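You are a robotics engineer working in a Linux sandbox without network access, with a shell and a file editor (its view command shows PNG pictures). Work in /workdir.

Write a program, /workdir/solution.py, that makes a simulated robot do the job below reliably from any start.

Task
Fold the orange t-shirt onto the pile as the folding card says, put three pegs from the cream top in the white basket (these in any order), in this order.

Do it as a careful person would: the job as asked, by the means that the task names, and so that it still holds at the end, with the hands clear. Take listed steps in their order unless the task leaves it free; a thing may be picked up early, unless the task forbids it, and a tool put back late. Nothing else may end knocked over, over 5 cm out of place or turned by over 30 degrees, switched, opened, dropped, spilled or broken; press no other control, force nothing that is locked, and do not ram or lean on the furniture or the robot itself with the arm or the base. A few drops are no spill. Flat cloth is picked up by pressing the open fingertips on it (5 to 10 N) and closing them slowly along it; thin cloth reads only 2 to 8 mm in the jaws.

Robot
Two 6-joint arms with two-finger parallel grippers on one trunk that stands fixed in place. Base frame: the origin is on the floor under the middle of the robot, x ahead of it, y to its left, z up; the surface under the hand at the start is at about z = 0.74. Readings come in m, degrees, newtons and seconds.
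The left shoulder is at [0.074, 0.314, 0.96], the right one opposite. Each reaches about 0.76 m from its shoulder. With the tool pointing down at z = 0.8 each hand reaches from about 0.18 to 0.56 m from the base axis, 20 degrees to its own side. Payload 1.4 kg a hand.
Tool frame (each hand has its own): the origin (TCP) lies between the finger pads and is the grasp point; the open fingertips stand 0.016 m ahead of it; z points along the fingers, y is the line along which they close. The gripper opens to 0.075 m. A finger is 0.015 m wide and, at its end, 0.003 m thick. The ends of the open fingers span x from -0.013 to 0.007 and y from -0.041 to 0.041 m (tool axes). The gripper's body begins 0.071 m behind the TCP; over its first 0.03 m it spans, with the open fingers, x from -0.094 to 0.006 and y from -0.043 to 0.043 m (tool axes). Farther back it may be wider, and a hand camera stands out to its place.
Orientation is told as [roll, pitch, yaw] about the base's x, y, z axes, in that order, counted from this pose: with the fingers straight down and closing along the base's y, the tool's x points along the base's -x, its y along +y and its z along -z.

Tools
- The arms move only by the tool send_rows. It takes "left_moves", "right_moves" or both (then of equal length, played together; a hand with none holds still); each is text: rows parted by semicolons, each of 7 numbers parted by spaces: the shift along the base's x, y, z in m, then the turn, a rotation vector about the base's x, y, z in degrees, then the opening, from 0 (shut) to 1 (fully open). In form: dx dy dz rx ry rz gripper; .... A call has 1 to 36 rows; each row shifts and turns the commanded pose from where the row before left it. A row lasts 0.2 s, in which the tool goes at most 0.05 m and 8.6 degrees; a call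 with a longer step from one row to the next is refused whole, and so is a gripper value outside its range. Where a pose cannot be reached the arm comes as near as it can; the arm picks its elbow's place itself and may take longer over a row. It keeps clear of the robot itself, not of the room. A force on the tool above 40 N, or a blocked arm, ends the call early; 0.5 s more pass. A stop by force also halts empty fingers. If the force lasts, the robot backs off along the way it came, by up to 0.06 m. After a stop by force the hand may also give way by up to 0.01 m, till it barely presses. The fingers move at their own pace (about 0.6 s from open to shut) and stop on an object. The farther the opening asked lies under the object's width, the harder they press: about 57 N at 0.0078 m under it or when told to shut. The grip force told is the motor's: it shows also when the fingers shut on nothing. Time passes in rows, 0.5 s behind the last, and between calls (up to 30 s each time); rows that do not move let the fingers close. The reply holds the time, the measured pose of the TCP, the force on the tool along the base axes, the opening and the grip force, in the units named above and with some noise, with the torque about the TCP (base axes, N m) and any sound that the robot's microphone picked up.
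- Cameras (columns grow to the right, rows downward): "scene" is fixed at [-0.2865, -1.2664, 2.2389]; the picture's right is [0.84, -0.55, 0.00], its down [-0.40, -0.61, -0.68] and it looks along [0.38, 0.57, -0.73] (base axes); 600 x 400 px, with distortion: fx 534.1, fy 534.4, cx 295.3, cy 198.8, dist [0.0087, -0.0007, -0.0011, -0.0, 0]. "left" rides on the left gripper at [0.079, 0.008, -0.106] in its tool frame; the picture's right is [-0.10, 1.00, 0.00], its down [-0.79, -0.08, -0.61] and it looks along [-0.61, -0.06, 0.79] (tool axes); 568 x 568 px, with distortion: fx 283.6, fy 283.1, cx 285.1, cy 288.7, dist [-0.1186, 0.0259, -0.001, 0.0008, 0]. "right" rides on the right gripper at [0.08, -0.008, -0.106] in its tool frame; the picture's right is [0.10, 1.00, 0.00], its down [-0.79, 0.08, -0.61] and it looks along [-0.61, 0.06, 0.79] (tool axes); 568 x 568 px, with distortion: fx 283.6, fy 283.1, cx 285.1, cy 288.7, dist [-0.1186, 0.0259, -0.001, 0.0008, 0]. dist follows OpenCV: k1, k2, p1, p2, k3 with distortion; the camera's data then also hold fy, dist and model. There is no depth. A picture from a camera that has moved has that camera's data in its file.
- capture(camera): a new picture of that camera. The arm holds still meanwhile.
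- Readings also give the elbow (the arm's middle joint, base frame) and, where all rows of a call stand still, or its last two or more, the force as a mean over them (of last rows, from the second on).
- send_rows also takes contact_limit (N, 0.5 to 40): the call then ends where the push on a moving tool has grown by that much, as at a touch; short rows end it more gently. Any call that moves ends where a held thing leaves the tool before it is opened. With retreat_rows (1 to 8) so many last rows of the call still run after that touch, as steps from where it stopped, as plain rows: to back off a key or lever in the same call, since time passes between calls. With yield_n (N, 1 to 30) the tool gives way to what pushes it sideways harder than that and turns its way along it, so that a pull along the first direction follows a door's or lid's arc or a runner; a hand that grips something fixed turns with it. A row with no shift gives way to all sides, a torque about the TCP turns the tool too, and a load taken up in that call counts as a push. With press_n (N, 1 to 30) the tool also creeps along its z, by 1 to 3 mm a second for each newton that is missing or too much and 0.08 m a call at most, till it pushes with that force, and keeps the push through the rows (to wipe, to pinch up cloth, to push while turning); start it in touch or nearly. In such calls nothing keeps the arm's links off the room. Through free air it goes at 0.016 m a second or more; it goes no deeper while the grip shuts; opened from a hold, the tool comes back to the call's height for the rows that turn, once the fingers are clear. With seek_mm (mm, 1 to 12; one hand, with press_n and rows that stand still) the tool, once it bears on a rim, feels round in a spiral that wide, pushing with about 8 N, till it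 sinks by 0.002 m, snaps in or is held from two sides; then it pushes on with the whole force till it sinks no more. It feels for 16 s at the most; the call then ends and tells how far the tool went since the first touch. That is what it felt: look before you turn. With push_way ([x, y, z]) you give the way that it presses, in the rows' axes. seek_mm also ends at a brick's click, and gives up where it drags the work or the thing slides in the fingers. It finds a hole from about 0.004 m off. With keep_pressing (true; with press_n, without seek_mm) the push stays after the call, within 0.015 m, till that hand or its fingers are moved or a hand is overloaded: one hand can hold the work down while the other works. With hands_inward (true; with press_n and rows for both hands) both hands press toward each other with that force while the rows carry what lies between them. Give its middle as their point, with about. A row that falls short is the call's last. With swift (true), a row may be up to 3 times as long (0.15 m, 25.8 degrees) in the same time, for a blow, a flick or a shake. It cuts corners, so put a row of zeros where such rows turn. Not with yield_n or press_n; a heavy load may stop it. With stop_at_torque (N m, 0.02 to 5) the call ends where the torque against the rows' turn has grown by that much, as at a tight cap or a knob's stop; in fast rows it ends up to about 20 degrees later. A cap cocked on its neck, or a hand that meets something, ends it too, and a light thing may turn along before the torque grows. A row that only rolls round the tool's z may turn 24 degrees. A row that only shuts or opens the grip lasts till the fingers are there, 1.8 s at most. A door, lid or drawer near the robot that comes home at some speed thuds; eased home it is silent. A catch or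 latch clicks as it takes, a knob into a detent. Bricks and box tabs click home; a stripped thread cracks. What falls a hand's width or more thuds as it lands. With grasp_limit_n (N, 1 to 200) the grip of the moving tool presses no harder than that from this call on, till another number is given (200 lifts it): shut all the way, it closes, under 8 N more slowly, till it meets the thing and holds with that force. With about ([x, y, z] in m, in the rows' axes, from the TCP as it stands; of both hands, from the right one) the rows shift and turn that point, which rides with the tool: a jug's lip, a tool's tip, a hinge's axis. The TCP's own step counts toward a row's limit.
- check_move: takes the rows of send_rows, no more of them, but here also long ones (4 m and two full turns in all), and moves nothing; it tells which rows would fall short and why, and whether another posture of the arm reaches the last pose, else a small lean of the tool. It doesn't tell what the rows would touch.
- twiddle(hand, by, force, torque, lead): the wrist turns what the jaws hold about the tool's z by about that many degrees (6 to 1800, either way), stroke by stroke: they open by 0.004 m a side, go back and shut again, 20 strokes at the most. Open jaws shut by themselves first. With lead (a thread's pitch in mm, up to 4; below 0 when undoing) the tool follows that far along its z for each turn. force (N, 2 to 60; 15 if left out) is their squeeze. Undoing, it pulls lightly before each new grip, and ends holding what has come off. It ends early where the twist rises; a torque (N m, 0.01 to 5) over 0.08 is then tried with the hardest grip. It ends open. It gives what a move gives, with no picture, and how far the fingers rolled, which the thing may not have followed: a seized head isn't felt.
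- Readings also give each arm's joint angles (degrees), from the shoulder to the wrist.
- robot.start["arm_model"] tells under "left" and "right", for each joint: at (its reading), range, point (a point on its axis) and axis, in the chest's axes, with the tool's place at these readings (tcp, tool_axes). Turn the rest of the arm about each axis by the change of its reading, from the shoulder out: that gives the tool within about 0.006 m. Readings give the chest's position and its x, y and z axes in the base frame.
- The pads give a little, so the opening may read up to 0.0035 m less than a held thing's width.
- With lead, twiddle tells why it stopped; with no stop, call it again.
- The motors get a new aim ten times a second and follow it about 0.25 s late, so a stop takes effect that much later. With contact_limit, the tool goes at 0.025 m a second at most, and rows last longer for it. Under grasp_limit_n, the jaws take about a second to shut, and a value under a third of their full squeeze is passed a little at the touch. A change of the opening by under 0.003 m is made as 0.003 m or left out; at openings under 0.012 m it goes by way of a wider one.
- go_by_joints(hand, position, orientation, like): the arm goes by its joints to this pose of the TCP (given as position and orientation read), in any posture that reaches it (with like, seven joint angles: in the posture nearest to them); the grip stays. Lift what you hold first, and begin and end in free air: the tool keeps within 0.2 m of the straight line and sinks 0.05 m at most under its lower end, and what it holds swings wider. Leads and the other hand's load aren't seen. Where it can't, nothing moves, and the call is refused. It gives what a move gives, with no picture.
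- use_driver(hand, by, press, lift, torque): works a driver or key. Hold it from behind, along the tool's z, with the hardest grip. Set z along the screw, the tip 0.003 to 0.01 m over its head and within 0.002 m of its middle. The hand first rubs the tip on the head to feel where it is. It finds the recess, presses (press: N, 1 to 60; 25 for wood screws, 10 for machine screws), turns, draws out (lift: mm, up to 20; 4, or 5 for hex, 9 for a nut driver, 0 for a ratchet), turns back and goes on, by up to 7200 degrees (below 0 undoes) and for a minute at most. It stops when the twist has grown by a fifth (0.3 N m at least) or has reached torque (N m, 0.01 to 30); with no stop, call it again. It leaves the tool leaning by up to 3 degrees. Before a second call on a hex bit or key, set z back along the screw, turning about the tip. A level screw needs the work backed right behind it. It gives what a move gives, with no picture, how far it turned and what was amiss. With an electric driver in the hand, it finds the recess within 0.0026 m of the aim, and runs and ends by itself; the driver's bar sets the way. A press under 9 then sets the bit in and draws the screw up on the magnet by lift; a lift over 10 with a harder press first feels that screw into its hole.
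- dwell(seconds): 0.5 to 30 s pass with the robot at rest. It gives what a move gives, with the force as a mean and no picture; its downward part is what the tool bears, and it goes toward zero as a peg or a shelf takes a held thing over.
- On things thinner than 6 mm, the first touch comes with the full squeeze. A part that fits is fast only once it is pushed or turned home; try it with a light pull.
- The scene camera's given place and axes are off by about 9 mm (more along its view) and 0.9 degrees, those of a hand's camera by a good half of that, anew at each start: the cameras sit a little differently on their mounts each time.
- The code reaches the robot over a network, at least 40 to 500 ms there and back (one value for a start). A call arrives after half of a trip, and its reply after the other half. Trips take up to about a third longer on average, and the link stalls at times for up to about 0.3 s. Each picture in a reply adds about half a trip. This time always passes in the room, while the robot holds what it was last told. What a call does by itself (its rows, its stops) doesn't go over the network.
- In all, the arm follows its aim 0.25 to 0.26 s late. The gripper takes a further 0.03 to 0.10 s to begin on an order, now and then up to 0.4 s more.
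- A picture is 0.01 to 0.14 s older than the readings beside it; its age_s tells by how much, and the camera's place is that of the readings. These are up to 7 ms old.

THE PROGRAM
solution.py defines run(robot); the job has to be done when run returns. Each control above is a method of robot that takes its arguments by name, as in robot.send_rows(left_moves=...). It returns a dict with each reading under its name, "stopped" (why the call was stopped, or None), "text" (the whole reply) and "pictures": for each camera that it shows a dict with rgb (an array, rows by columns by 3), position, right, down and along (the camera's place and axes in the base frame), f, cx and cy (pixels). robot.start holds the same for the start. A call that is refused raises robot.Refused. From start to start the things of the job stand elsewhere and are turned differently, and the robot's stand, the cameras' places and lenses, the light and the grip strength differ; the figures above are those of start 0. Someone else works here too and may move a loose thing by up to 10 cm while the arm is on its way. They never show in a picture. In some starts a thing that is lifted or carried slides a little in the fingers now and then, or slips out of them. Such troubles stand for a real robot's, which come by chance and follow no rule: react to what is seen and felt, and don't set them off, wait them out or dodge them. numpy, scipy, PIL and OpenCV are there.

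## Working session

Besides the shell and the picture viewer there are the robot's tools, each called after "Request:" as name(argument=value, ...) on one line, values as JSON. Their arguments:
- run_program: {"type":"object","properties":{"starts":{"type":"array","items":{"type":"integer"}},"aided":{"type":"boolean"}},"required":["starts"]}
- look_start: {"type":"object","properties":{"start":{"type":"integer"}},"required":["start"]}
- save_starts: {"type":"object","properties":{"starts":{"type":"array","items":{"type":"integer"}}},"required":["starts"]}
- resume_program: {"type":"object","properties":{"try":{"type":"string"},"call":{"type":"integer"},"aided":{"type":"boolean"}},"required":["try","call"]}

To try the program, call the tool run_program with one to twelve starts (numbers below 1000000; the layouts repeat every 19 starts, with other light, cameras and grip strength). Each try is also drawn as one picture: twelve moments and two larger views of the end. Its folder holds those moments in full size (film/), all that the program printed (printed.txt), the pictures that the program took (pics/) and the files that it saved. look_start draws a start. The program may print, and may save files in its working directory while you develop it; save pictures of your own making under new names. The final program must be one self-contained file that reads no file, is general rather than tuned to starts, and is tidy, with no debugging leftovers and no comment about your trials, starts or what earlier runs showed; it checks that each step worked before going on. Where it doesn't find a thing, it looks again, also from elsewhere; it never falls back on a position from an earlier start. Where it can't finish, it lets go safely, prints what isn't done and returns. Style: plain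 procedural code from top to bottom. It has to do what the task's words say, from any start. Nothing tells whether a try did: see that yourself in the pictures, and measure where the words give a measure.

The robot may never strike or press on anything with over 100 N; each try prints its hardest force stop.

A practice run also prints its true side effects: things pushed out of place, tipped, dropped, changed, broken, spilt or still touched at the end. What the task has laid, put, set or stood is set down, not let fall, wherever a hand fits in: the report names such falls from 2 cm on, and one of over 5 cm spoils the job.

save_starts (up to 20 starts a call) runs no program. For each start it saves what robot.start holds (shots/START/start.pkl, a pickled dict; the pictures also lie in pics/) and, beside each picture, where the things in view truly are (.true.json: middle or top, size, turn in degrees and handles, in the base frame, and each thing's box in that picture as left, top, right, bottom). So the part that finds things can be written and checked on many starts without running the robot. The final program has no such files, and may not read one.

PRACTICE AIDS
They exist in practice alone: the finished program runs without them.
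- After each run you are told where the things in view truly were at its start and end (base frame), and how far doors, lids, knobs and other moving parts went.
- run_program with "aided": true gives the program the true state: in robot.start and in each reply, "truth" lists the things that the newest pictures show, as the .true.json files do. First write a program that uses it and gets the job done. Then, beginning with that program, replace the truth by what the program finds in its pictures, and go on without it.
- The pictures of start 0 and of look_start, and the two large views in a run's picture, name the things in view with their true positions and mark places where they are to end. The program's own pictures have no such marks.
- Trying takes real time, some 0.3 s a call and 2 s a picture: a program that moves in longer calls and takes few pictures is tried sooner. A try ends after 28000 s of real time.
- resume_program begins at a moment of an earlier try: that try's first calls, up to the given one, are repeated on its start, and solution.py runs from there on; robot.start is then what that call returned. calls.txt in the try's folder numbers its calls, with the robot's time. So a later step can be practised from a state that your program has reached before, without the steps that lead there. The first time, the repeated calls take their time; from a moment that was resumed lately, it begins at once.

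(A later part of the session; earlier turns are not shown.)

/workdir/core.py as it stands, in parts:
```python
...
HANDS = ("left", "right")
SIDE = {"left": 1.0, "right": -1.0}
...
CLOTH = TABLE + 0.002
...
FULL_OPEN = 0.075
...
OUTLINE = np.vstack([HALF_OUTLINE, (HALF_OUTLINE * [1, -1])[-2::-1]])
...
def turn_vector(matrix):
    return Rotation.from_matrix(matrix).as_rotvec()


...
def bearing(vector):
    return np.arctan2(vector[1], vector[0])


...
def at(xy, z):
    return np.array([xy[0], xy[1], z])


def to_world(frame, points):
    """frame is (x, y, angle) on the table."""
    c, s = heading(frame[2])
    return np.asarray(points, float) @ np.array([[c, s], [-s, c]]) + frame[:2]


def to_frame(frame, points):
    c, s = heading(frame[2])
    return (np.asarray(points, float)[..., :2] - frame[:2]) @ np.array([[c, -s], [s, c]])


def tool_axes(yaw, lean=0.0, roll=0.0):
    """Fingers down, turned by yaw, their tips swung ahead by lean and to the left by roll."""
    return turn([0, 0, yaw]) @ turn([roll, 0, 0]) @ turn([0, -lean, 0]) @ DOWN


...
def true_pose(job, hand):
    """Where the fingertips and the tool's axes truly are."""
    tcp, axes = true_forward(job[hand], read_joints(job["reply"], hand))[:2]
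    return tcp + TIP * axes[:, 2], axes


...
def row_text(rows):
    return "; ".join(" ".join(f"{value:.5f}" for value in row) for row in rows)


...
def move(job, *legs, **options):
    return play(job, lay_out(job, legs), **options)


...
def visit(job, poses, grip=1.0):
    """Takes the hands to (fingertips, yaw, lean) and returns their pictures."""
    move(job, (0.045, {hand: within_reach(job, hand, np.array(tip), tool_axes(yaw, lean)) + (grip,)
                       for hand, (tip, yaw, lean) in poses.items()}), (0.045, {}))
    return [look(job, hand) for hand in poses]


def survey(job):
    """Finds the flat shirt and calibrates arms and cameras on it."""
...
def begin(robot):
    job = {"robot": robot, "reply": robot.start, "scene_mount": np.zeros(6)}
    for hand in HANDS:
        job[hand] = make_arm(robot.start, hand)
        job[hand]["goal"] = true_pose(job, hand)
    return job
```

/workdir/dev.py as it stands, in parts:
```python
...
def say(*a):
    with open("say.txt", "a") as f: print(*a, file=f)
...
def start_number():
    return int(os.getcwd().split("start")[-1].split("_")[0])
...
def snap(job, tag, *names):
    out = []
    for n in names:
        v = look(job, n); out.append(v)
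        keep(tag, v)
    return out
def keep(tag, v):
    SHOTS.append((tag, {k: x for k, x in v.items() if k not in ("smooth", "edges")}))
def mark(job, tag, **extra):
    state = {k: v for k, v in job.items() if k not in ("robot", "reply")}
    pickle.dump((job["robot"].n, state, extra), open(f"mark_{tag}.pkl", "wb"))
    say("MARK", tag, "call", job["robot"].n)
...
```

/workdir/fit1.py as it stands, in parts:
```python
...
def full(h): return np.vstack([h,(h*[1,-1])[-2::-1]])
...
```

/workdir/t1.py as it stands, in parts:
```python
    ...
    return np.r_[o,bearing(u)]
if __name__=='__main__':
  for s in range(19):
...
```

```bash
cd /workdir && cat cloth.py dev.py e4.py && cat sheet.py crop.py mont.py
```

```text
# ---------------------------------------------------------------- cloth

def settle(job, hands, tolerance=0.003, tries=2, weights=(1, 1, 1)):
    """Shifts the command by what the soft joints have fallen short of the goal."""
    for _ in range(tries):
        goals = {hand: job[hand]["goal"] for hand in hands}
        misses = {hand: (goals[hand][0] - true_pose(job, hand)[0]) * weights for hand in hands}
        if max(np.linalg.norm(miss) for miss in misses.values()) < tolerance:
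            return
        nudge(job, misses)
        for hand in hands:
            job[hand]["goal"] = goals[hand]


def nudge(job, shifts):
    rows = {hand + "_moves": row_text([np.r_[np.clip(shift, -0.025, 0.025), 0, 0, 0, job[hand]["grip"]]])
            for hand, shift in shifts.items()}
    job["reply"] = job["robot"].send_rows(**rows)
    for hand, shift in shifts.items():
        job[hand]["command"] = (job[hand]["command"][0] + np.clip(shift, -0.025, 0.025), job[hand]["command"][1])


def pinch(job, grasps, top=CLOTH, force=6):
    """grasps gives each hand (middle between the open fingers, middle when shut, axes, opening in m)."""
    move(job, (0.045, {hand: (at(g[0], top + 0.05), g[2], g[3] / FULL_OPEN) for hand, g in grasps.items()}),
         (0.02, {hand: (at(g[0], top + 0.008), None, None) for hand, g in grasps.items()}))
    say("above", *[(true_pose(job, h)[0] - job[h]["goal"][0]) * 1000 for h in grasps])
    paths = {}
    for hand, (first, last, axes, opening) in grasps.items():
        start, end = (at(first, top + 0.008), axes, opening / FULL_OPEN), (at(last, top + 0.008) - 0.001 * UP, axes, 0.0)
        paths[hand] = [start] * 5 + [between(start, end, s) for s in (0.2, 0.4, 0.6, 0.75, 1.0)] + [end] * 2
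    play(job, paths, press_n=force)
    say("pinched", *[(true_pose(job, h)[0] - job[h]["goal"][0]) * 1000 for h in grasps])
    for hand in grasps:
        tcp, axes = job[hand]["command"]
        job[hand]["command"] = (at(tcp, job["reply"][hand + "_position"][2] - 0.013), axes)
        job[hand]["goal"] = (true_pose(job, hand)[0], job[hand]["goal"][1])
    return {hand: job["reply"][hand + "_width"] for hand in grasps}


def overview(job, xy, tag):
    views = visit(job, {hand: ([max(xy[0] - 0.12, 0.25), xy[1] + SIDE[hand] * 0.14, 0.97], -SIDE[hand] * 0.3, 0.05) for hand in HANDS})
    for v in views: keep(tag, v)
    return views


# ================================================================ development only
import os, pickle, time, sys, traceback
np.set_printoptions(precision=4, suppress=True, linewidth=200)
LOG, T0, JOB = [], time.time(), {}
def say(*a):
    with open("say.txt", "a") as f: print(*a, file=f)
class Spy:
    def __init__(self, robot):
        self.robot, self.start, self.n, self.refused = robot, robot.start, 0, robot.Refused
        self.Refused = robot.Refused
        LOG.append(("start", {}, robot.start))
    def __getattr__(self, name):
        def call(**kw):
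            r = getattr(self.robot, name)(**kw); self.n += 1
            LOG.append((name, kw, r))
            if "t" in r:
                extra = [l for l in r["text"].split("\n") if any(w in l for w in ("reach", "sound", "heard", "itself", "left the", "slid"))]
                say(f"  #{self.n} {name} {[k for k in kw if 'moves' not in k]} t={r['t']} wall={time.time()-T0:.0f} stop={r['stopped']}", *[f"| {h[0]} {r[h+'_position']} F{r[h+'_force']} w{r[h+'_width']} {r[h+'_gripper_force']}" for h in HANDS if h + "_moves" in kw], *extra)
            return r
        return call
def start_number():
    return int(os.getcwd().split("start")[-1].split("_")[0])
def truth(name):
    for _, _, r in LOG[::-1]:
        for t in r.get("truth", []):
            if t["name"] == name and "centre" in t: return t
def truth_frame(T):
    c = np.array(T['own_corners'])[:, :2]; o = (c[0] + c[1]) / 2; u = (c[2] + c[3]) / 2 - o
    v = (c[0] - c[1]) + (c[3] - c[2]); u2 = np.array([v[1], -v[0]]); u = u2 * np.sign(u2 @ u)
    return np.r_[o, bearing(u)]
SHOTS = []
def snap(job, tag, *names):
    out = []
    for n in names:
        v = look(job, n); out.append(v)
        keep(tag, v)
    return out
def keep(tag, v):
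    SHOTS.append((tag, {k: x for k, x in v.items() if k not in ("smooth", "edges")}))
def mark(job, tag, **extra):
    state = {k: v for k, v in job.items() if k not in ("robot", "reply")}
    pickle.dump((job["robot"].n, state, extra), open(f"mark_{tag}.pkl", "wb"))
    say("MARK", tag, "call", job["robot"].n)
_run = run
def run(robot):
    try:
        _run(Spy(robot))
    except Exception:
        say(traceback.format_exc()); print(traceback.format_exc()[-300:])
    finally:
        pickle.dump(SHOTS, open("shots.pkl", "wb"))
        pickle.dump([(a, b, {k: v for k, v in c.items() if k != "pictures"}) for a, b, c in LOG], open("log.pkl", "wb"))


def run(robot):
    job = begin(robot)
    k = start_number() // 19 % 6
    shirt, agreeing, views = survey(job)
    mark(job, "survey", shirt=shirt)
    sg = np.sign(to_frame(shirt, np.zeros(2))[1])
    collar_left = np.sin(shirt[2]) > 0
    hem, sleeve = ("right", "left") if collar_left else ("left", "right")
    ahead = shirt[2] - sg * np.pi / 2
    mode, op, l0, l1 = [("u", 0.04, 0, 0), ("u", 0.03, 0.4, -0.3), ("v", 0.035, 0, 0), ("w", 0.04, 0, 0), ("v", 0.03, 0, -0.5), ("u", 0.022, 0, 0)][k]
    say("variant", mode, op, l0, l1)
    if mode == "u":
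        uv = {hem: ([0.008 + op / 2, 0.152], [0.008 + op, 0.152]), sleeve: ([0.346 - op / 2, 0.230], [0.346 - op, 0.230])}
        yaw = {h: ahead for h in HANDS}
    elif mode == "v":
        uv = {hem: ([0.018, 0.161 - op / 2], [0.018, 0.161 - op]), sleeve: ([0.33, 0.242 - op / 2], [0.33, 0.242 - op])}
        yaw = {h: ahead - SIDE[h] * np.pi / 2 for h in HANDS}
    else:
        uv = {hem: ([0.018, 0.174 - op / 2], [0.018, 0.174 - op / 2]), sleeve: ([0.33, 0.258 - op / 2], [0.33, 0.258 - op / 2])}
        yaw = {h: ahead - SIDE[h] * np.pi / 2 for h in HANDS}
    W = lambda p: to_world(shirt, [p[0], sg * p[1]])
    ax = lambda h, l: turn(l * np.cross(at(heading(ahead), 0), UP)) @ tool_axes(yaw[h])
    say(pinch(job, {h: (W(uv[h][0]), W(uv[h][1]), ax(h, l0), op) for h in HANDS}))
    snap(job, "pinch", "left", "right")
    held = {h: (uv[h][1][0], uv[h][1][1] - (op / 2 if mode == "w" else 0)) for h in HANDS}
    def pose(h, t):
        r = held[h][1] - 0.09
        return (at(W([held[h][0], 0.09 + (r - 0.004) * np.cos(t)]), CLOTH + 0.008 + 0.85 * r * np.sin(t) + 0.008 * np.sin(t)), ax(h, l0 + (l1 - l0) * t / np.pi), 0.0)
    play(job, {h: [pose(h, t) for t in np.linspace(0.25, np.pi / 2, 6)] for h in HANDS})
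    snap(job, "mid", "left", "right", "scene")
    play(job, {h: [pose(h, t) for t in np.linspace(np.pi / 2, np.pi, 9)[1:]] for h in HANDS})
    say("end", *[(true_pose(job, h)[0] - job[h]["goal"][0]) * 1000 for h in HANDS])
    snap(job, "end", "left", "right")
    fwd = at(heading(ahead), 0)
    move(job, (0.01, {h: (job[h]["goal"][0] + 0.002 * UP, None, 0.45) for h in HANDS}), (0.0004, {h: (job[h]["goal"][0] + 0.003 * UP, None, None) for h in HANDS}),
         (0.015, {h: (job[h]["goal"][0] + 0.05 * UP + 0.02 * fwd, None, None) for h in HANDS}))
    overview(job, to_world(shirt, [0.22, 0]), "done")
    snap(job, "done", "scene")
    mark(job, "near", shirt=shirt)
import sys,pickle,glob
from core import *
# sheet.py out scale spec runs...   spec: comma list of tag[:cam][@o][#n]; @o = top view; one row per run
out,sc,spec=sys.argv[1],float(sys.argv[2]),sys.argv[3].split(',')
H=int(400*sc);rows=[]
import os
XR=eval(os.environ.get('XR','(0.15,0.8)'));YR=eval(os.environ.get('YR','(-0.35,0.35)'));Z=float(os.environ.get('Z',CLOTH));NC=int(os.environ.get('NC',99))
tiles=[]
for run in sys.argv[4:]:
    S=pickle.load(open(run+'/shots.pkl','rb'));row=[]
    for sp in spec:
        idx=None
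        if '#' in sp: sp,idx=sp.split('#');idx=int(idx)
        o='@' in sp; sp=sp.replace('@o','');tag,_,cam=sp.partition(':')
        V=[(t,v) for t,v in S if (t==tag or (tag.endswith('*') and t.startswith(tag[:-1]))) and (not cam or v['name']==cam)]
        if idx is not None: V=V[idx:][:1]
        for t,v in V:
            if o:
                cell=(XR[1]-XR[0])/H; im=sample(v,v['rgb'],grid(np.zeros(3),XR,YR,cell),Z)[::-1,::-1][:H]
            else:
                im=v['rgb'] if v['name']=='scene' else v['rgb'][::-1,::-1][100:]
                im=cv2.resize(im,(im.shape[1]*H//im.shape[0],H),interpolation=cv2.INTER_AREA)
            im=np.ascontiguousarray(im); cv2.putText(im,run.split('start')[-1]+' '+t+' '+v['name'][0],(3,13),0,0.45,(0,255,255),1); row.append(im)
    if NC<99: tiles+=row
    elif row: rows.append(np.hstack(row))
if NC<99: rows=[np.hstack(tiles[i:i+NC]) for i in range(0,len(tiles),NC)]
W=max(r.shape[1] for r in rows)
cv2.imwrite(out,np.vstack([np.pad(r,((0,0),(0,W-r.shape[1]),(0,0))) for r in rows])[:,:,::-1])
import sys,pickle
from core import *
# crop.py out halfsize zoom cols spec runs... : crops round the fingertips
out,hs,z,nc,spec=sys.argv[1],int(sys.argv[2]),float(sys.argv[3]),int(sys.argv[4]),sys.argv[5].split(',')
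T=[]
for run in sys.argv[6:]:
    S=pickle.load(open(run+'/shots.pkl','rb'))
    for sp in spec:
        tag,_,cam=sp.partition(':')
        for t,v in S:
            if (t==tag or (tag.endswith('*') and t.startswith(tag[:-1]))) and v['name']!='scene' and (not cam or v['name']==cam):
                im=np.ascontiguousarray(cv2.resize(v['rgb'][::-1,::-1][max(0,310-hs):310+hs,max(0,284-hs):284+hs],None,fx=z,fy=z,interpolation=cv2.INTER_CUBIC))
                cv2.putText(im,run.split('start')[-1]+' '+t+' '+v['name'][0],(3,13),0,0.45,(0,255,255),1); T.append(im)
while len(T)%nc: T.append(T[0]*0)
cv2.imwrite(out,np.vstack([np.hstack(T[i:i+nc]) for i in range(0,len(T),nc)])[:,:,::-1])
import sys, cv2, numpy as np, glob
# mont.py out cols scale files...   hand pictures are turned upright
out,cols,sc=sys.argv[1],int(sys.argv[2]),float(sys.argv[3])
ims=[]
for f in sys.argv[4:]:
    im=cv2.imread(f)
    if f.endswith(('_left.png','_right.png')): im=im[::-1,::-1].copy()
    h=int(568*sc); im=cv2.resize(im,(int(im.shape[1]*h/im.shape[0]),h),interpolation=cv2.INTER_AREA if sc<1 else cv2.INTER_CUBIC)
    cv2.putText(im,f.split('/')[-1][:-4],(3,14),0,0.5,(0,255,255),1)
    ims.append(im)
rows=[np.hstack(ims[i:i+cols]) for i in range(0,len(ims),cols)]
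W=max(r.shape[1] for r in rows)
cv2.imwrite(out,np.vstack([np.pad(r,((0,0),(0,W-r.shape[1]),(0,0))) for r in rows]))
```

View /workdir/start0/pics/000_scene.png

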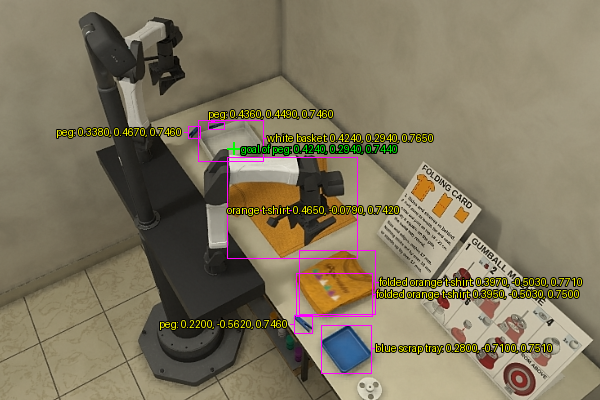

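```bash
cd /workdir && ls shots/0 shots/0/pics; python3 -c "
import json,glob
for f in glob.glob('shots/0/pics/*scene.true.json'):
    d=json.load(open(f))
    for t in (d if isinstance(d,list) else d.get('things',d)): print(t)
"; ls runs/006_start80; cat runs/006_start80/say.txt; cat runs/006_start80/printed.txt; nproc; free -g
```

```text
shots/0:
pics
start.pkl

shots/0/pics:
000_left.json
000_left.png
000_left.true.json
000_right.json
000_right.png
000_right.true.json
000_scene.json
000_scene.png
000_scene.true.json
{'name': 'orange t-shirt', 'centre': [0.465, -0.079, 0.742], 'corners': [[0.297, -0.309, 0.742], [0.63, -0.312, 0.742], [0.718, 0.034, 0.743], [0.213, 0.038, 0.743]], 'top_z': 0.748, 'own_corners': [[0.63, -0.312, 0.742], [0.297, -0.309, 0.742], [0.213, 0.038, 0.743], [0.718, 0.034, 0.743]], 'lies_open': 1.0, 'neck': [0.466, 0.124, 0.742], 'box': [227, 157, 357, 258]}
{'name': 'peg', 'centre': [0.22, -0.562, 0.746], 'size': [0.072, 0.017, 0.012], 'yaw': -78.0, 'tilt': 0, 'foot_top_z': [0.74, 0.752], 'box': [294, 315, 312, 333]}
{'name': 'white basket', 'top': [0.424, 0.294, 0.744], 'size': [0.18, 0.2], 'yaw': -95.0}
{'name': 'peg', 'centre': [0.338, 0.467, 0.746], 'size': [0.072, 0.017, 0.012], 'yaw': -148.0, 'tilt': 0, 'foot_top_z': [0.74, 0.752], 'box': [188, 126, 200, 138]}
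{'name': 'peg', 'centre': [0.436, 0.449, 0.746], 'size': [0.072, 0.017, 0.012], 'yaw': 176.0, 'tilt': 0, 'foot_top_z': [0.74, 0.752], 'box': [208, 122, 224, 129]}
{'name': 'folded orange t-shirt', 'centre': [0.397, -0.503, 0.771], 'size': [0.189, 0.229, 0.021], 'yaw': -92.0, 'tilt': 0, 'foot_top_z': [0.761, 0.782], 'box': [299, 250, 375, 314]}
{'name': 'folded orange t-shirt', 'centre': [0.395, -0.503, 0.75], 'size': [0.189, 0.229, 0.021], 'yaw': -95.0, 'tilt': 0, 'foot_top_z': [0.738, 0.762], 'box': [296, 273, 372, 316]}
{'name': 'white basket', 'centre': [0.424, 0.294, 0.765], 'size': [0.195, 0.215, 0.05], 'yaw': -95.0, 'tilt': 0, 'foot_top_z': [0.74, 0.79], 'box': [198, 120, 263, 161]}
{'name': 'blue scrap tray', 'centre': [0.28, -0.71, 0.751], 'size': [0.12, 0.11, 0.022], 'yaw': -90.0, 'tilt': 0, 'foot_top_z': [0.74, 0.762], 'box': [321, 325, 371, 373]}
calls.txt
film
film.png
log.pkl
mark_near.pkl
mark_survey.pkl
pics
printed.txt
say.txt
shots.pkl
solution.py
  #1 send_rows [] t=1.9 wall=2 stop=None | l [0.2905, 0.1239, 1.032] F[-2.0, 2.8, -1.7] w0.0749 0.1 | r [0.3042, -0.2723, 1.0382] F[1.5, 0.1, 1.7] w0.0749 0.1
  #4 send_rows [] t=4.8 wall=9 stop=None | l [0.3658, 0.3775, 0.9982] F[-3.7, -0.3, -2.1] w0.0749 0.0 | r [0.3729, -0.343, 0.9932] F[-3.0, 1.8, -1.6] w0.0749 0.0
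  #8 send_rows [] t=7.0 wall=16 stop=None | l [0.463, 0.219, 0.8882] F[-5.1, 0.8, -2.3] w0.0749 0.0 | r [0.4669, -0.182, 0.8868] F[-4.9, -1.9, -0.6] w0.0749 0.1
  #11 send_rows [] t=9.9 wall=22 stop=None | l [0.3442, 0.1674, 0.8723] F[4.2, -1.2, -0.3] w0.0749 0.2 | r [0.3439, -0.1287, 0.8712] F[5.1, 1.8, -0.5] w0.0749 0.0
  #14 send_rows [] t=11.7 wall=27 stop=None | l [0.3499, 0.1738, 0.9377] F[0.5, 0.8, -1.6] w0.0749 0.1 | r [0.3486, -0.1372, 0.9347] F[1.4, 1.1, -1.8] w0.0749 0.0
MARK survey call 16
variant v 0.03 0 -0.5
  #17 send_rows [] t=17.7 wall=38 stop=None | l [0.2631, 0.158, 0.7703] F[1.1, 0.1, 1.3] w0.0301 0.1 | r [0.2765, -0.1519, 0.7624] F[0.7, -0.5, 1.6] w0.0301 0.0
above [ 1.1279 -1.4999  5.3716] [ 1.2022 -0.0432  3.8658]
  #18 send_rows ['press_n'] t=20.7 wall=72 stop=None | l [0.2734, 0.1574, 0.7599] F[-4.7, 0.4, 7.1] w0.0016 39.0 | r [0.2876, -0.1533, 0.7563] F[-4.5, -0.8, 8.7] w0.0029 51.1
pinched [-3.0292  1.4405 -4.0317] [-2.4878  1.3426 -1.4488]
{'left': 0.0016, 'right': 0.0029}
  #21 send_rows [] t=22.9 wall=114 stop=None | l [0.4056, 0.1319, 0.8822] F[-6.5, 3.2, -1.0] w0.0016 38.6 | r [0.3395, -0.1638, 0.8052] F[-3.8, -0.5, 1.1] w0.0029 50.1
  #25 send_rows [] t=24.3 wall=140 stop=None | l [0.4262, 0.13, 0.8793] F[-6.1, 3.1, -0.5] w0.0016 38.9 | r [0.3551, -0.1671, 0.8007] F[-4.0, -0.8, 0.7] w0.0029 51.1 left hand out of reach, approached as far as the arm can: row 2 (row 2: joint 4 at its end (1 is at the shoulder); short by 0.022 m and 2.0 degrees)
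end [0. 0. 0.] [0. 0. 0.]
  #28 send_rows [] t=26.2 wall=158 stop=None | l [0.4247, 0.131, 0.8802] F[-0.9, 0.2, -0.3] w0.0336 0.0 | r [0.3553, -0.168, 0.8123] F[-2.9, 0.2, -0.7] w0.0339 0.1 left hand out of reach, approached as far as the arm can: row 5 (row 5: joint 4 at its end (1 is at the shoulder); short by 0.013 m and 0.0 degrees)
  #29 send_rows [] t=29.2 wall=160 stop=None | l [0.344, 0.1484, 0.9788] F[3.6, -1.6, 1.4] w0.0746 0.1 | r [0.3411, -0.1271, 0.9709] F[0.1, -1.0, -2.0] w0.0749 0.1
MARK near call 32
2
               total        used        free      shared  buff/cache   available
Mem:               3           0           3           0           0           3
Swap:              0           0           0
```

View /workdir/start0/pics/000_right.png

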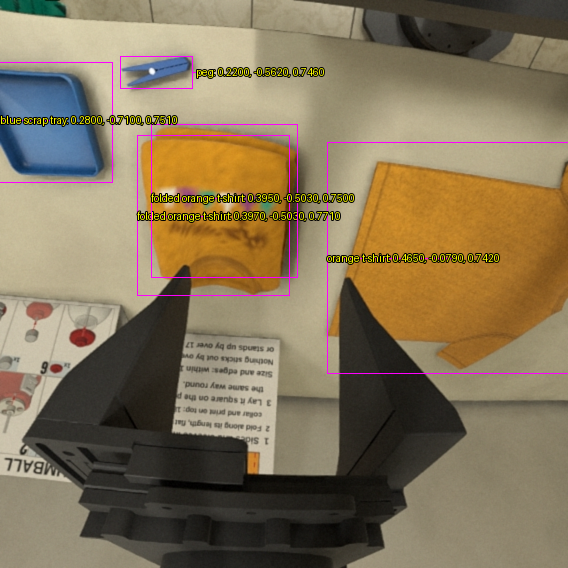

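```bash
cd /workdir && cat > lay.py <<'E'
import json,glob,pickle
from core import *
def things(n):
    D={}
    for f in glob.glob(f'shots/{n}/pics/*.true.json'):
        d=json.load(open(f))
        for t in (d if isinstance(d,list) else d.get('things',d)):
            if 'centre' in t: D[(t['name'],tuple(np.round(t['centre'],2)))]=t
    return list(D.values())
def tframe(T):
    c = np.array(T['own_corners'])[:, :2]; o = (c[0] + c[1]) / 2; u = (c[2] + c[3]) / 2 - o
    v = (c[0] - c[1]) + (c[3] - c[2]); u2 = np.array([v[1], -v[0]]); u = u2 * np.sign(u2 @ u)
    return np.r_[o, bearing(u)]
if __name__=='__main__':
    tiles=[];S=240
    P=lambda p:np.round(np.stack([(0.7-np.array(p)[...,1])*S,(0.95-np.array(p)[...,0])*S],-1)).astype(np.int32)
    for n in range(19):
        im=np.full((int(0.95*S),int(1.65*S),3),255,np.uint8)
        for x in np.arange(0,1,.1): cv2.line(im,P([x,.7]),P([x,-1]),(225,225,225))
        for y in np.arange(-.9,.7,.1): cv2.line(im,P([0,y]),P([1,y]),(225,225,225) if abs(y)>.01 else (150,150,150))
        for s in(1,-1):
            for r in (.53,.65): cv2.circle(im,P([.06,s*.3]),int(r*S),(150,200,150))
        line=f'{n:2d}'
        for t in things(n):
            if 'own_corners' in t:
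                f=tframe(t); cv2.polylines(im,[P(to_world(f,OUTLINE))],True,(0,120,255),2); c=to_world(f,[.22,0]); line+=f' shirt {c[0]:.3f} {c[1]:+.3f} {np.degrees(f[2]):+.0f}'
            elif 'size' in t:
                a,b=t['size'][:2]; f=np.r_[t['centre'][:2],np.radians(t['yaw'])]
                col={'peg':(255,0,0),'white basket':(90,90,90),'blue scrap tray':(255,180,0)}.get(t['name'],(0,0,200) if 'folded' in t['name'] else (0,160,0))
                cv2.polylines(im,[P(to_world(f,np.array([[1,1],[1,-1],[-1,-1],[-1,1]])*[a/2,b/2]))],True,col,1)
                if 'folded' in t['name'] and t['centre'][2]>.76: pl=f' pile {f[0]:.3f} {f[1]:+.3f} {t["yaw"]+90:+.0f} r={np.hypot(f[0]-.06,f[1]+.3):.2f} b={np.degrees(np.arctan2(f[1]+.3,f[0]-.06)):.0f}'
        print(line,pl)
        cv2.putText(im,str(n),(3,15),0,.6,(0,0,0),2); cv2.rectangle(im,(0,0),im.shape[1::-1],(0,0,0)); tiles.append(im)
    tiles.append(tiles[0]*0+255)
    cv2.imwrite('v/lay.png',np.vstack([np.hstack(tiles[i:i+4]) for i in range(0,20,4)]))
E
python3 lay.py
```

```text
 0 shirt 0.465 -0.091 +90  pile 0.397 -0.503 -2 r=0.39 b=-31
 1 shirt 0.464 -0.191 +80  pile 0.397 -0.503 -2 r=0.39 b=-31
 2 shirt 0.465 -0.290 +88  pile 0.397 -0.503 -2 r=0.39 b=-31
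 3 shirt 0.465 +0.020 -89  pile 0.376 -0.388 +10 r=0.33 b=-16
 4 shirt 0.464 +0.009 +80  pile 0.399 -0.384 +0 r=0.35 b=-14
 5 shirt 0.465 -0.230 -93  pile 0.399 -0.384 +0 r=0.35 b=-14
 6 shirt 0.514 -0.080 -87  pile 0.466 -0.457 -20 r=0.44 b=-21
 7 shirt 0.566 -0.180 -101  pile 0.556 -0.583 +10 r=0.57 b=-30
 8 shirt 0.465 +0.020 -88  pile 0.380 -0.346 +14 r=0.32 b=-8
 9 shirt 0.465 -0.280 -98  pile 0.431 -0.646 -5 r=0.51 b=-43
10 shirt 0.515 -0.241 +92  pile 0.466 -0.611 +26 r=0.51 b=-37
11 shirt 0.515 +0.059 +87  pile 0.473 -0.306 -11 r=0.41 b=-1
12 shirt 0.515 -0.141 +91  pile 0.495 -0.550 -2 r=0.50 b=-30
13 shirt 0.466 -0.141 +98  pile 0.474 -0.547 -3 r=0.48 b=-31
14 shirt 0.566 -0.191 +102  pile 0.555 -0.605 +14 r=0.58 b=-32
15 shirt 0.465 -0.230 -89  pile 0.451 -0.631 +10 r=0.51 b=-40
16 shirt 0.514 -0.130 -86  pile 0.482 -0.506 -22 r=0.47 b=-26
17 shirt 0.516 -0.141 +96  pile 0.499 -0.527 -14 r=0.49 b=-27
18 shirt 0.466 -0.130 -94  pile 0.453 -0.576 +1 r=0.48 b=-35
```

View /workdir/v/lay.png

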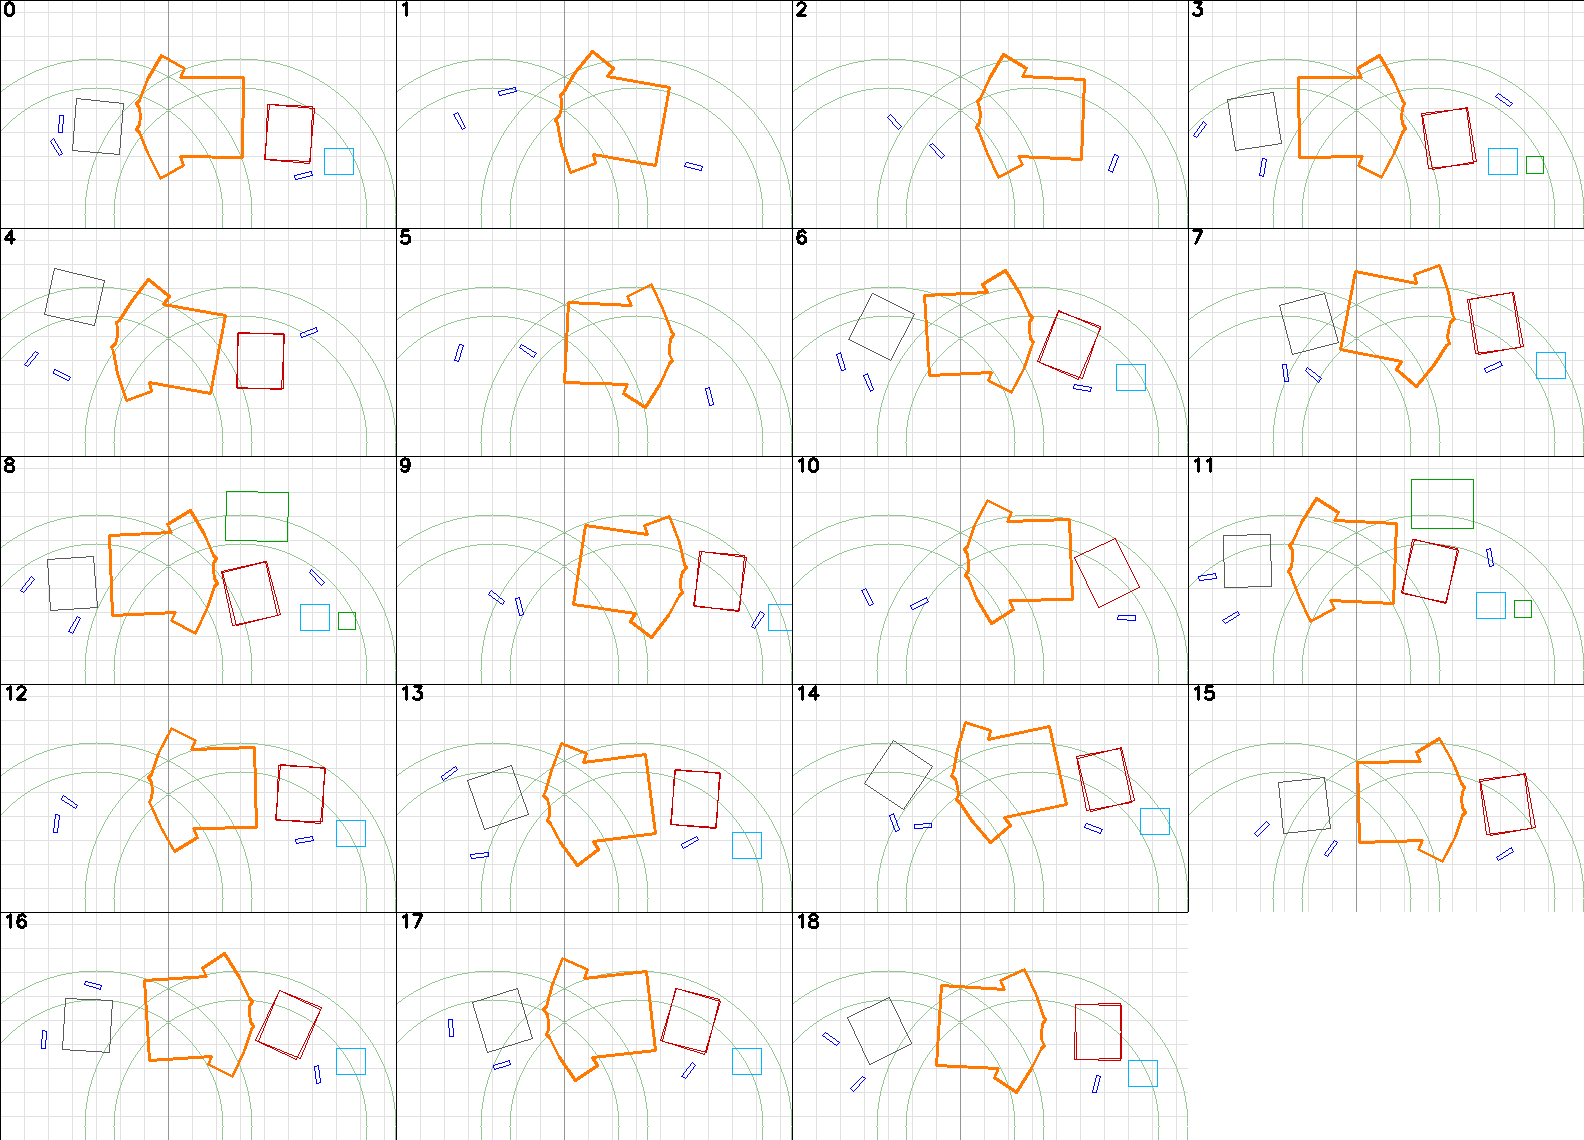

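```bash
cd /workdir && python3 sheet.py v/a.png 0.95 mid:left,mid:right,done:left,done:right runs/006_start80 runs/006_start23 runs/006_start99 && ls runs/ && ls runs/003*/pics | head -40
```

```text
002_start0
003_start0
004_start0
004_start22
004_start3
004_start38
005_start11
005_start14
005_start2
005_start38
005_start4
005_start7
005_start8
005_start9
006_start23
006_start4
006_start42
006_start61
006_start80
006_start99
000_left.json
000_left.png
000_right.json
000_right.png
000_scene.json
000_scene.png
002_left.json
002_left.png
003_right.json
003_right.png
004_scene.json
004_scene.png
007_left.json
007_left.png
008_right.json
008_right.png
014_left.json
014_left.png
015_right.json
015_right.png
017_left.json
017_left.png
018_right.json
018_right.png
019_scene.json
019_scene.png
```

View /workdir/v/a.png

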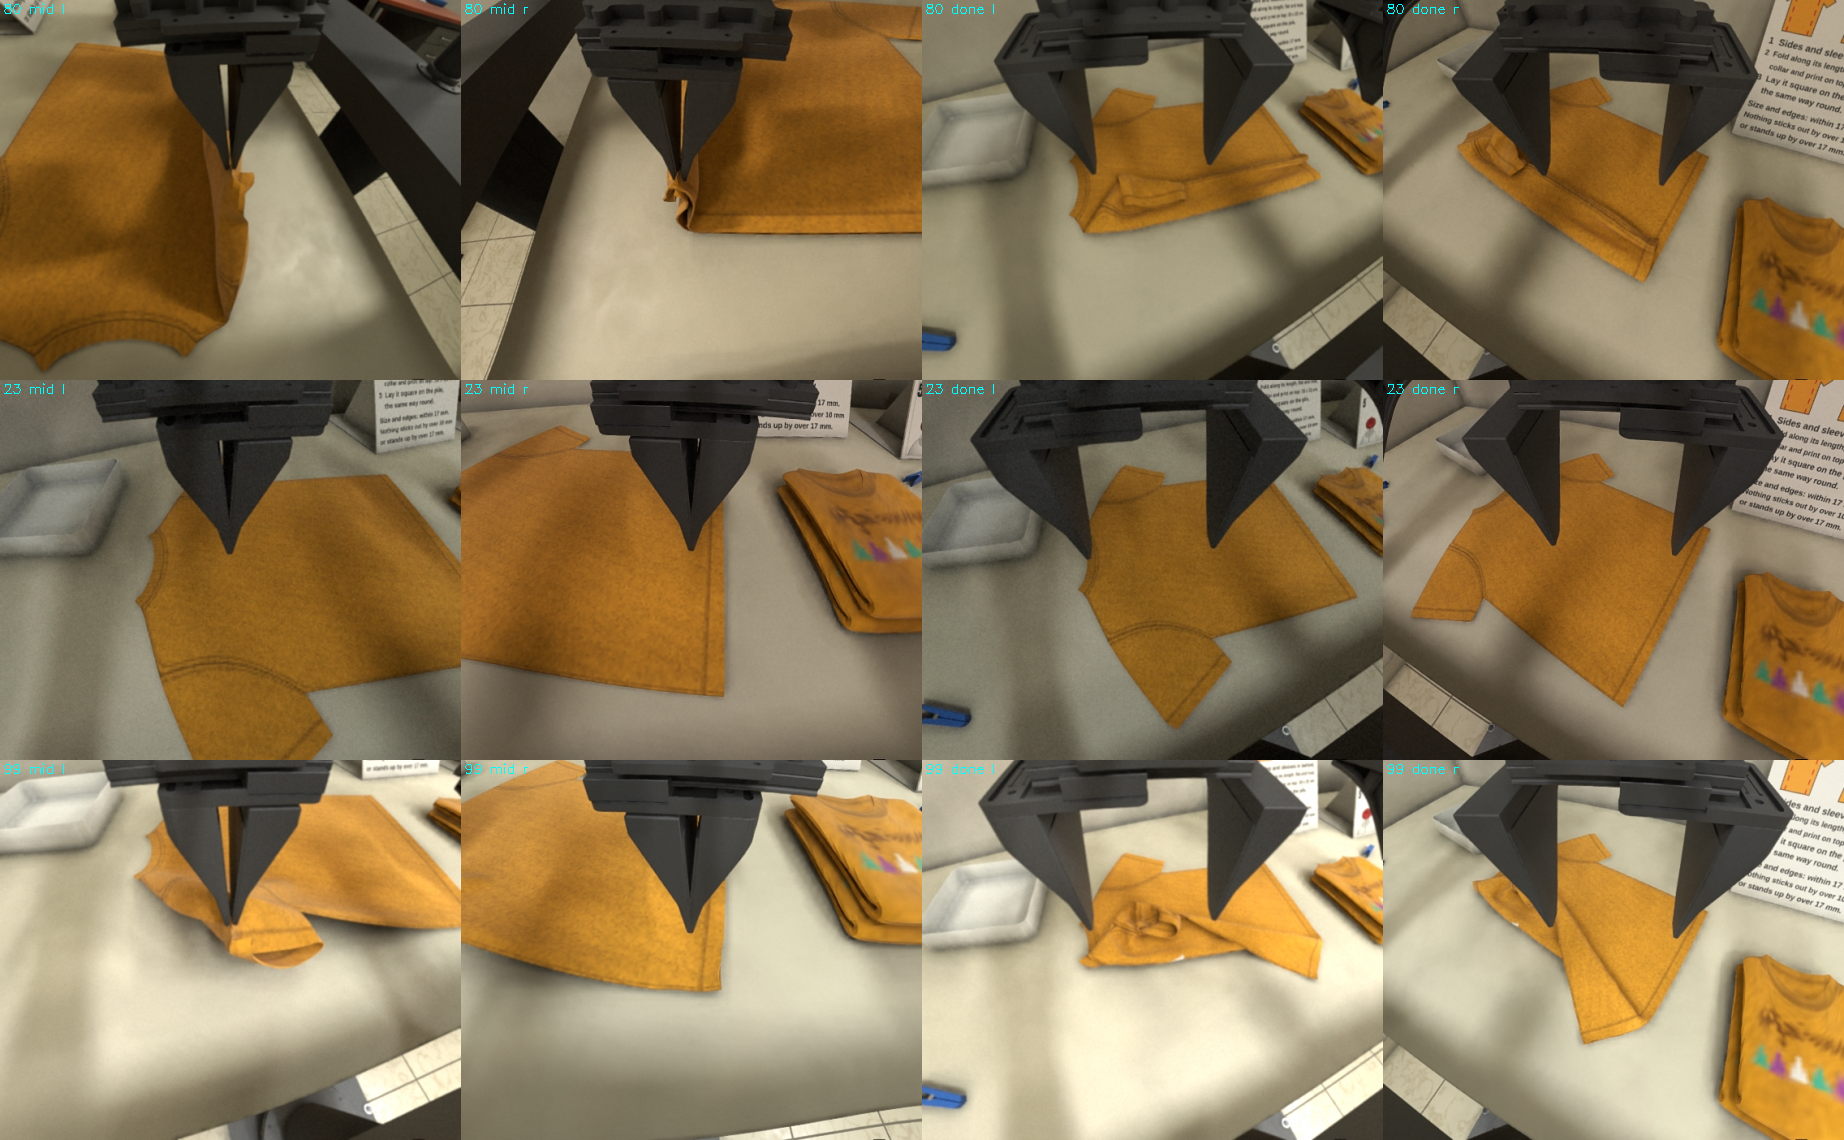

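```bash
cd /workdir && cat > cloth.py <<'E'


# ---------------------------------------------------------------- cloth

def nudge(job, shifts):
    rows = {hand + "_moves": row_text([np.r_[np.clip(shift, -0.025, 0.025), 0, 0, 0, job[hand]["grip"]]])
            for hand, shift in shifts.items()}
    job["reply"] = job["robot"].send_rows(**rows)
    for hand, shift in shifts.items():
        job[hand]["command"] = (job[hand]["command"][0] + np.clip(shift, -0.025, 0.025), job[hand]["command"][1])


def settle(job, hands, tolerance=0.003, tries=2, weights=(1, 1, 1)):
    """Shifts the command by what the soft joints have fallen short of the goal."""
    for _ in range(tries):
        misses = {hand: (job[hand]["goal"][0] - true_pose(job, hand)[0]) * weights for hand in hands}
        if max(np.linalg.norm(miss) for miss in misses.values()) < tolerance:
            return
        nudge(job, misses)


def press(job, grips, force, wait=7, steps=12, hold=3):
    """Presses the fingertips on the cloth and takes each hand's opening slowly to the one given."""
    rows = {}
    for hand, grip in grips.items():
        openings = np.r_[[job[hand]["grip"]] * wait, np.linspace(job[hand]["grip"], grip, steps + 1)[1:], [grip] * hold]
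        rows[hand + "_moves"] = row_text([[0, 0, 0.0001 * (-1) ** i, 0, 0, 0, g] for i, g in enumerate(openings)])
    job["reply"] = job["robot"].send_rows(**rows, press_n=force)
    for hand, grip in grips.items():
        tcp, axes = job[hand]["command"]
        job[hand]["command"] = (at(tcp, job["reply"][hand + "_position"][2] - 0.013), axes)
        job[hand]["grip"] = grip
    return {hand: job["reply"][hand + "_width"] for hand in grips}


def miss(job, hands):
    out = []
    for h in hands:
        tip, axes = true_pose(job, h)
        out += [h[0], np.round((tip - job[h]["goal"][0]) * 1000, 1), "rot", np.round(np.degrees(axes.T @ turn_vector(axes @ job[h]["goal"][1].T)), 1)]
    return out


def overview(job, xy, tag):
    views = visit(job, {hand: ([max(xy[0] - 0.12, 0.25), xy[1] + SIDE[hand] * 0.14, 0.97], -SIDE[hand] * 0.3, 0.05) for hand in HANDS})
    for v in views: keep(tag, v)
    return views
E
cat > e5.py <<'E'


def run(robot):
    job = begin(robot)
    k = start_number() // 19 % 6
    shirt, agreeing, views = survey(job)
    mark(job, "survey", shirt=shirt)
    sg = np.sign(to_frame(shirt, np.zeros(2))[1])
    hem, sleeve = ("right", "left") if np.sin(shirt[2]) > 0 else ("left", "right")
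    W = lambda p: to_world(shirt, [p[0], sg * p[1]])
    D = lambda p: W(p) - W([0, 0])
    corner = {hem: (W([0, 0.1665]), D([0, -1]), D([1, 0])), sleeve: (W([0.3407, 0.2561]), D([-0.878, -0.479]), D([0.479, -0.878]))}
    tests = [[("A", 0.007, 0.030, 6, 10), ("A", 0.007, 0.045, 10, 14), ("B", 0.007, 0.030, 10, 10)],
             [("A", 0.007, 0.030, 10, 10), ("A", -0.004, 0.030, 10, 10), ("B", 0.007, 0.045, 6, 14)],
             [("A", -0.004, 0.040, 10, 12), ("A", 0.007, 0.020, 10, 6), ("B", -0.004, 0.030, 10, 10)],
             [("B", 0.007, 0.030, 6, 10), ("B", 0.007, 0.045, 10, 14), ("A", 0.007, 0.030, 10, 4)],
             [("B", 0.007, 0.030, 10, 10), ("B", 0.007, 0.020, 10, 6), ("A", -0.004, 0.022, 6, 6)],
             [("A", 0.007, 0.045, 6, 14), ("A", 0.007, 0.030, 15, 10), ("B", -0.004, 0.040, 6, 12)]][k]
    for n, (mode, d0, op, force, steps) in enumerate(tests):
        say("TEST", n, mode, d0, op, force, steps)
        goals = {}
        for h, (c, a, b) in corner.items():
            if mode == "A":
                xy, yaw = c + a * (d0 + op / 2) + b * 0.011, bearing(b)
            else:
                xy, yaw = c + b * (d0 + op / 2 + (0.004 if h == sleeve else 0)) + a * 0.009, bearing(a)
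            goals[h] = (xy, tool_axes(yaw))
        move(job, (0.045, {h: (at(g[0], CLOTH + 0.04), g[1], op / FULL_OPEN) for h, g in goals.items()}),
             (0.02, {h: (at(g[0], CLOTH + 0.006), None, None) for h, g in goals.items()}))
        say("above", *miss(job, HANDS))
        settle(job, HANDS, weights=(1, 1, 0), tries=1)
        say("settled", *miss(job, HANDS))
        snap(job, f"a{n}", *HANDS)
        say("RESULT", mode, d0, op, force, steps, press(job, {h: 0.0 for h in HANDS}, force, steps=steps), *miss(job, HANDS))
        move(job, (0.015, {h: (at(g[0] + D([0, -0.015]), CLOTH + 0.04), None, None) for h, g in goals.items()}))
        say("LIFTED", [(h, job["reply"][h + "_width"], job["reply"][h + "_gripper_force"]) for h in (hem, sleeve)])
        snap(job, f"b{n}", *HANDS)
        move(job, (0.015, {h: (at(g[0], CLOTH + 0.004), None, None) for h, g in goals.items()}))
        press(job, {h: op / FULL_OPEN for h in HANDS}, 3, wait=4, steps=5, hold=1)
        move(job, (0.02, {h: (at(g[0], CLOTH + 0.05), None, None) for h, g in goals.items()}))
        snap(job, f"c{n}", *HANDS)
E
cat core.py cloth.py e5.py dev.py > solution.py
```

```text
(no output)
```

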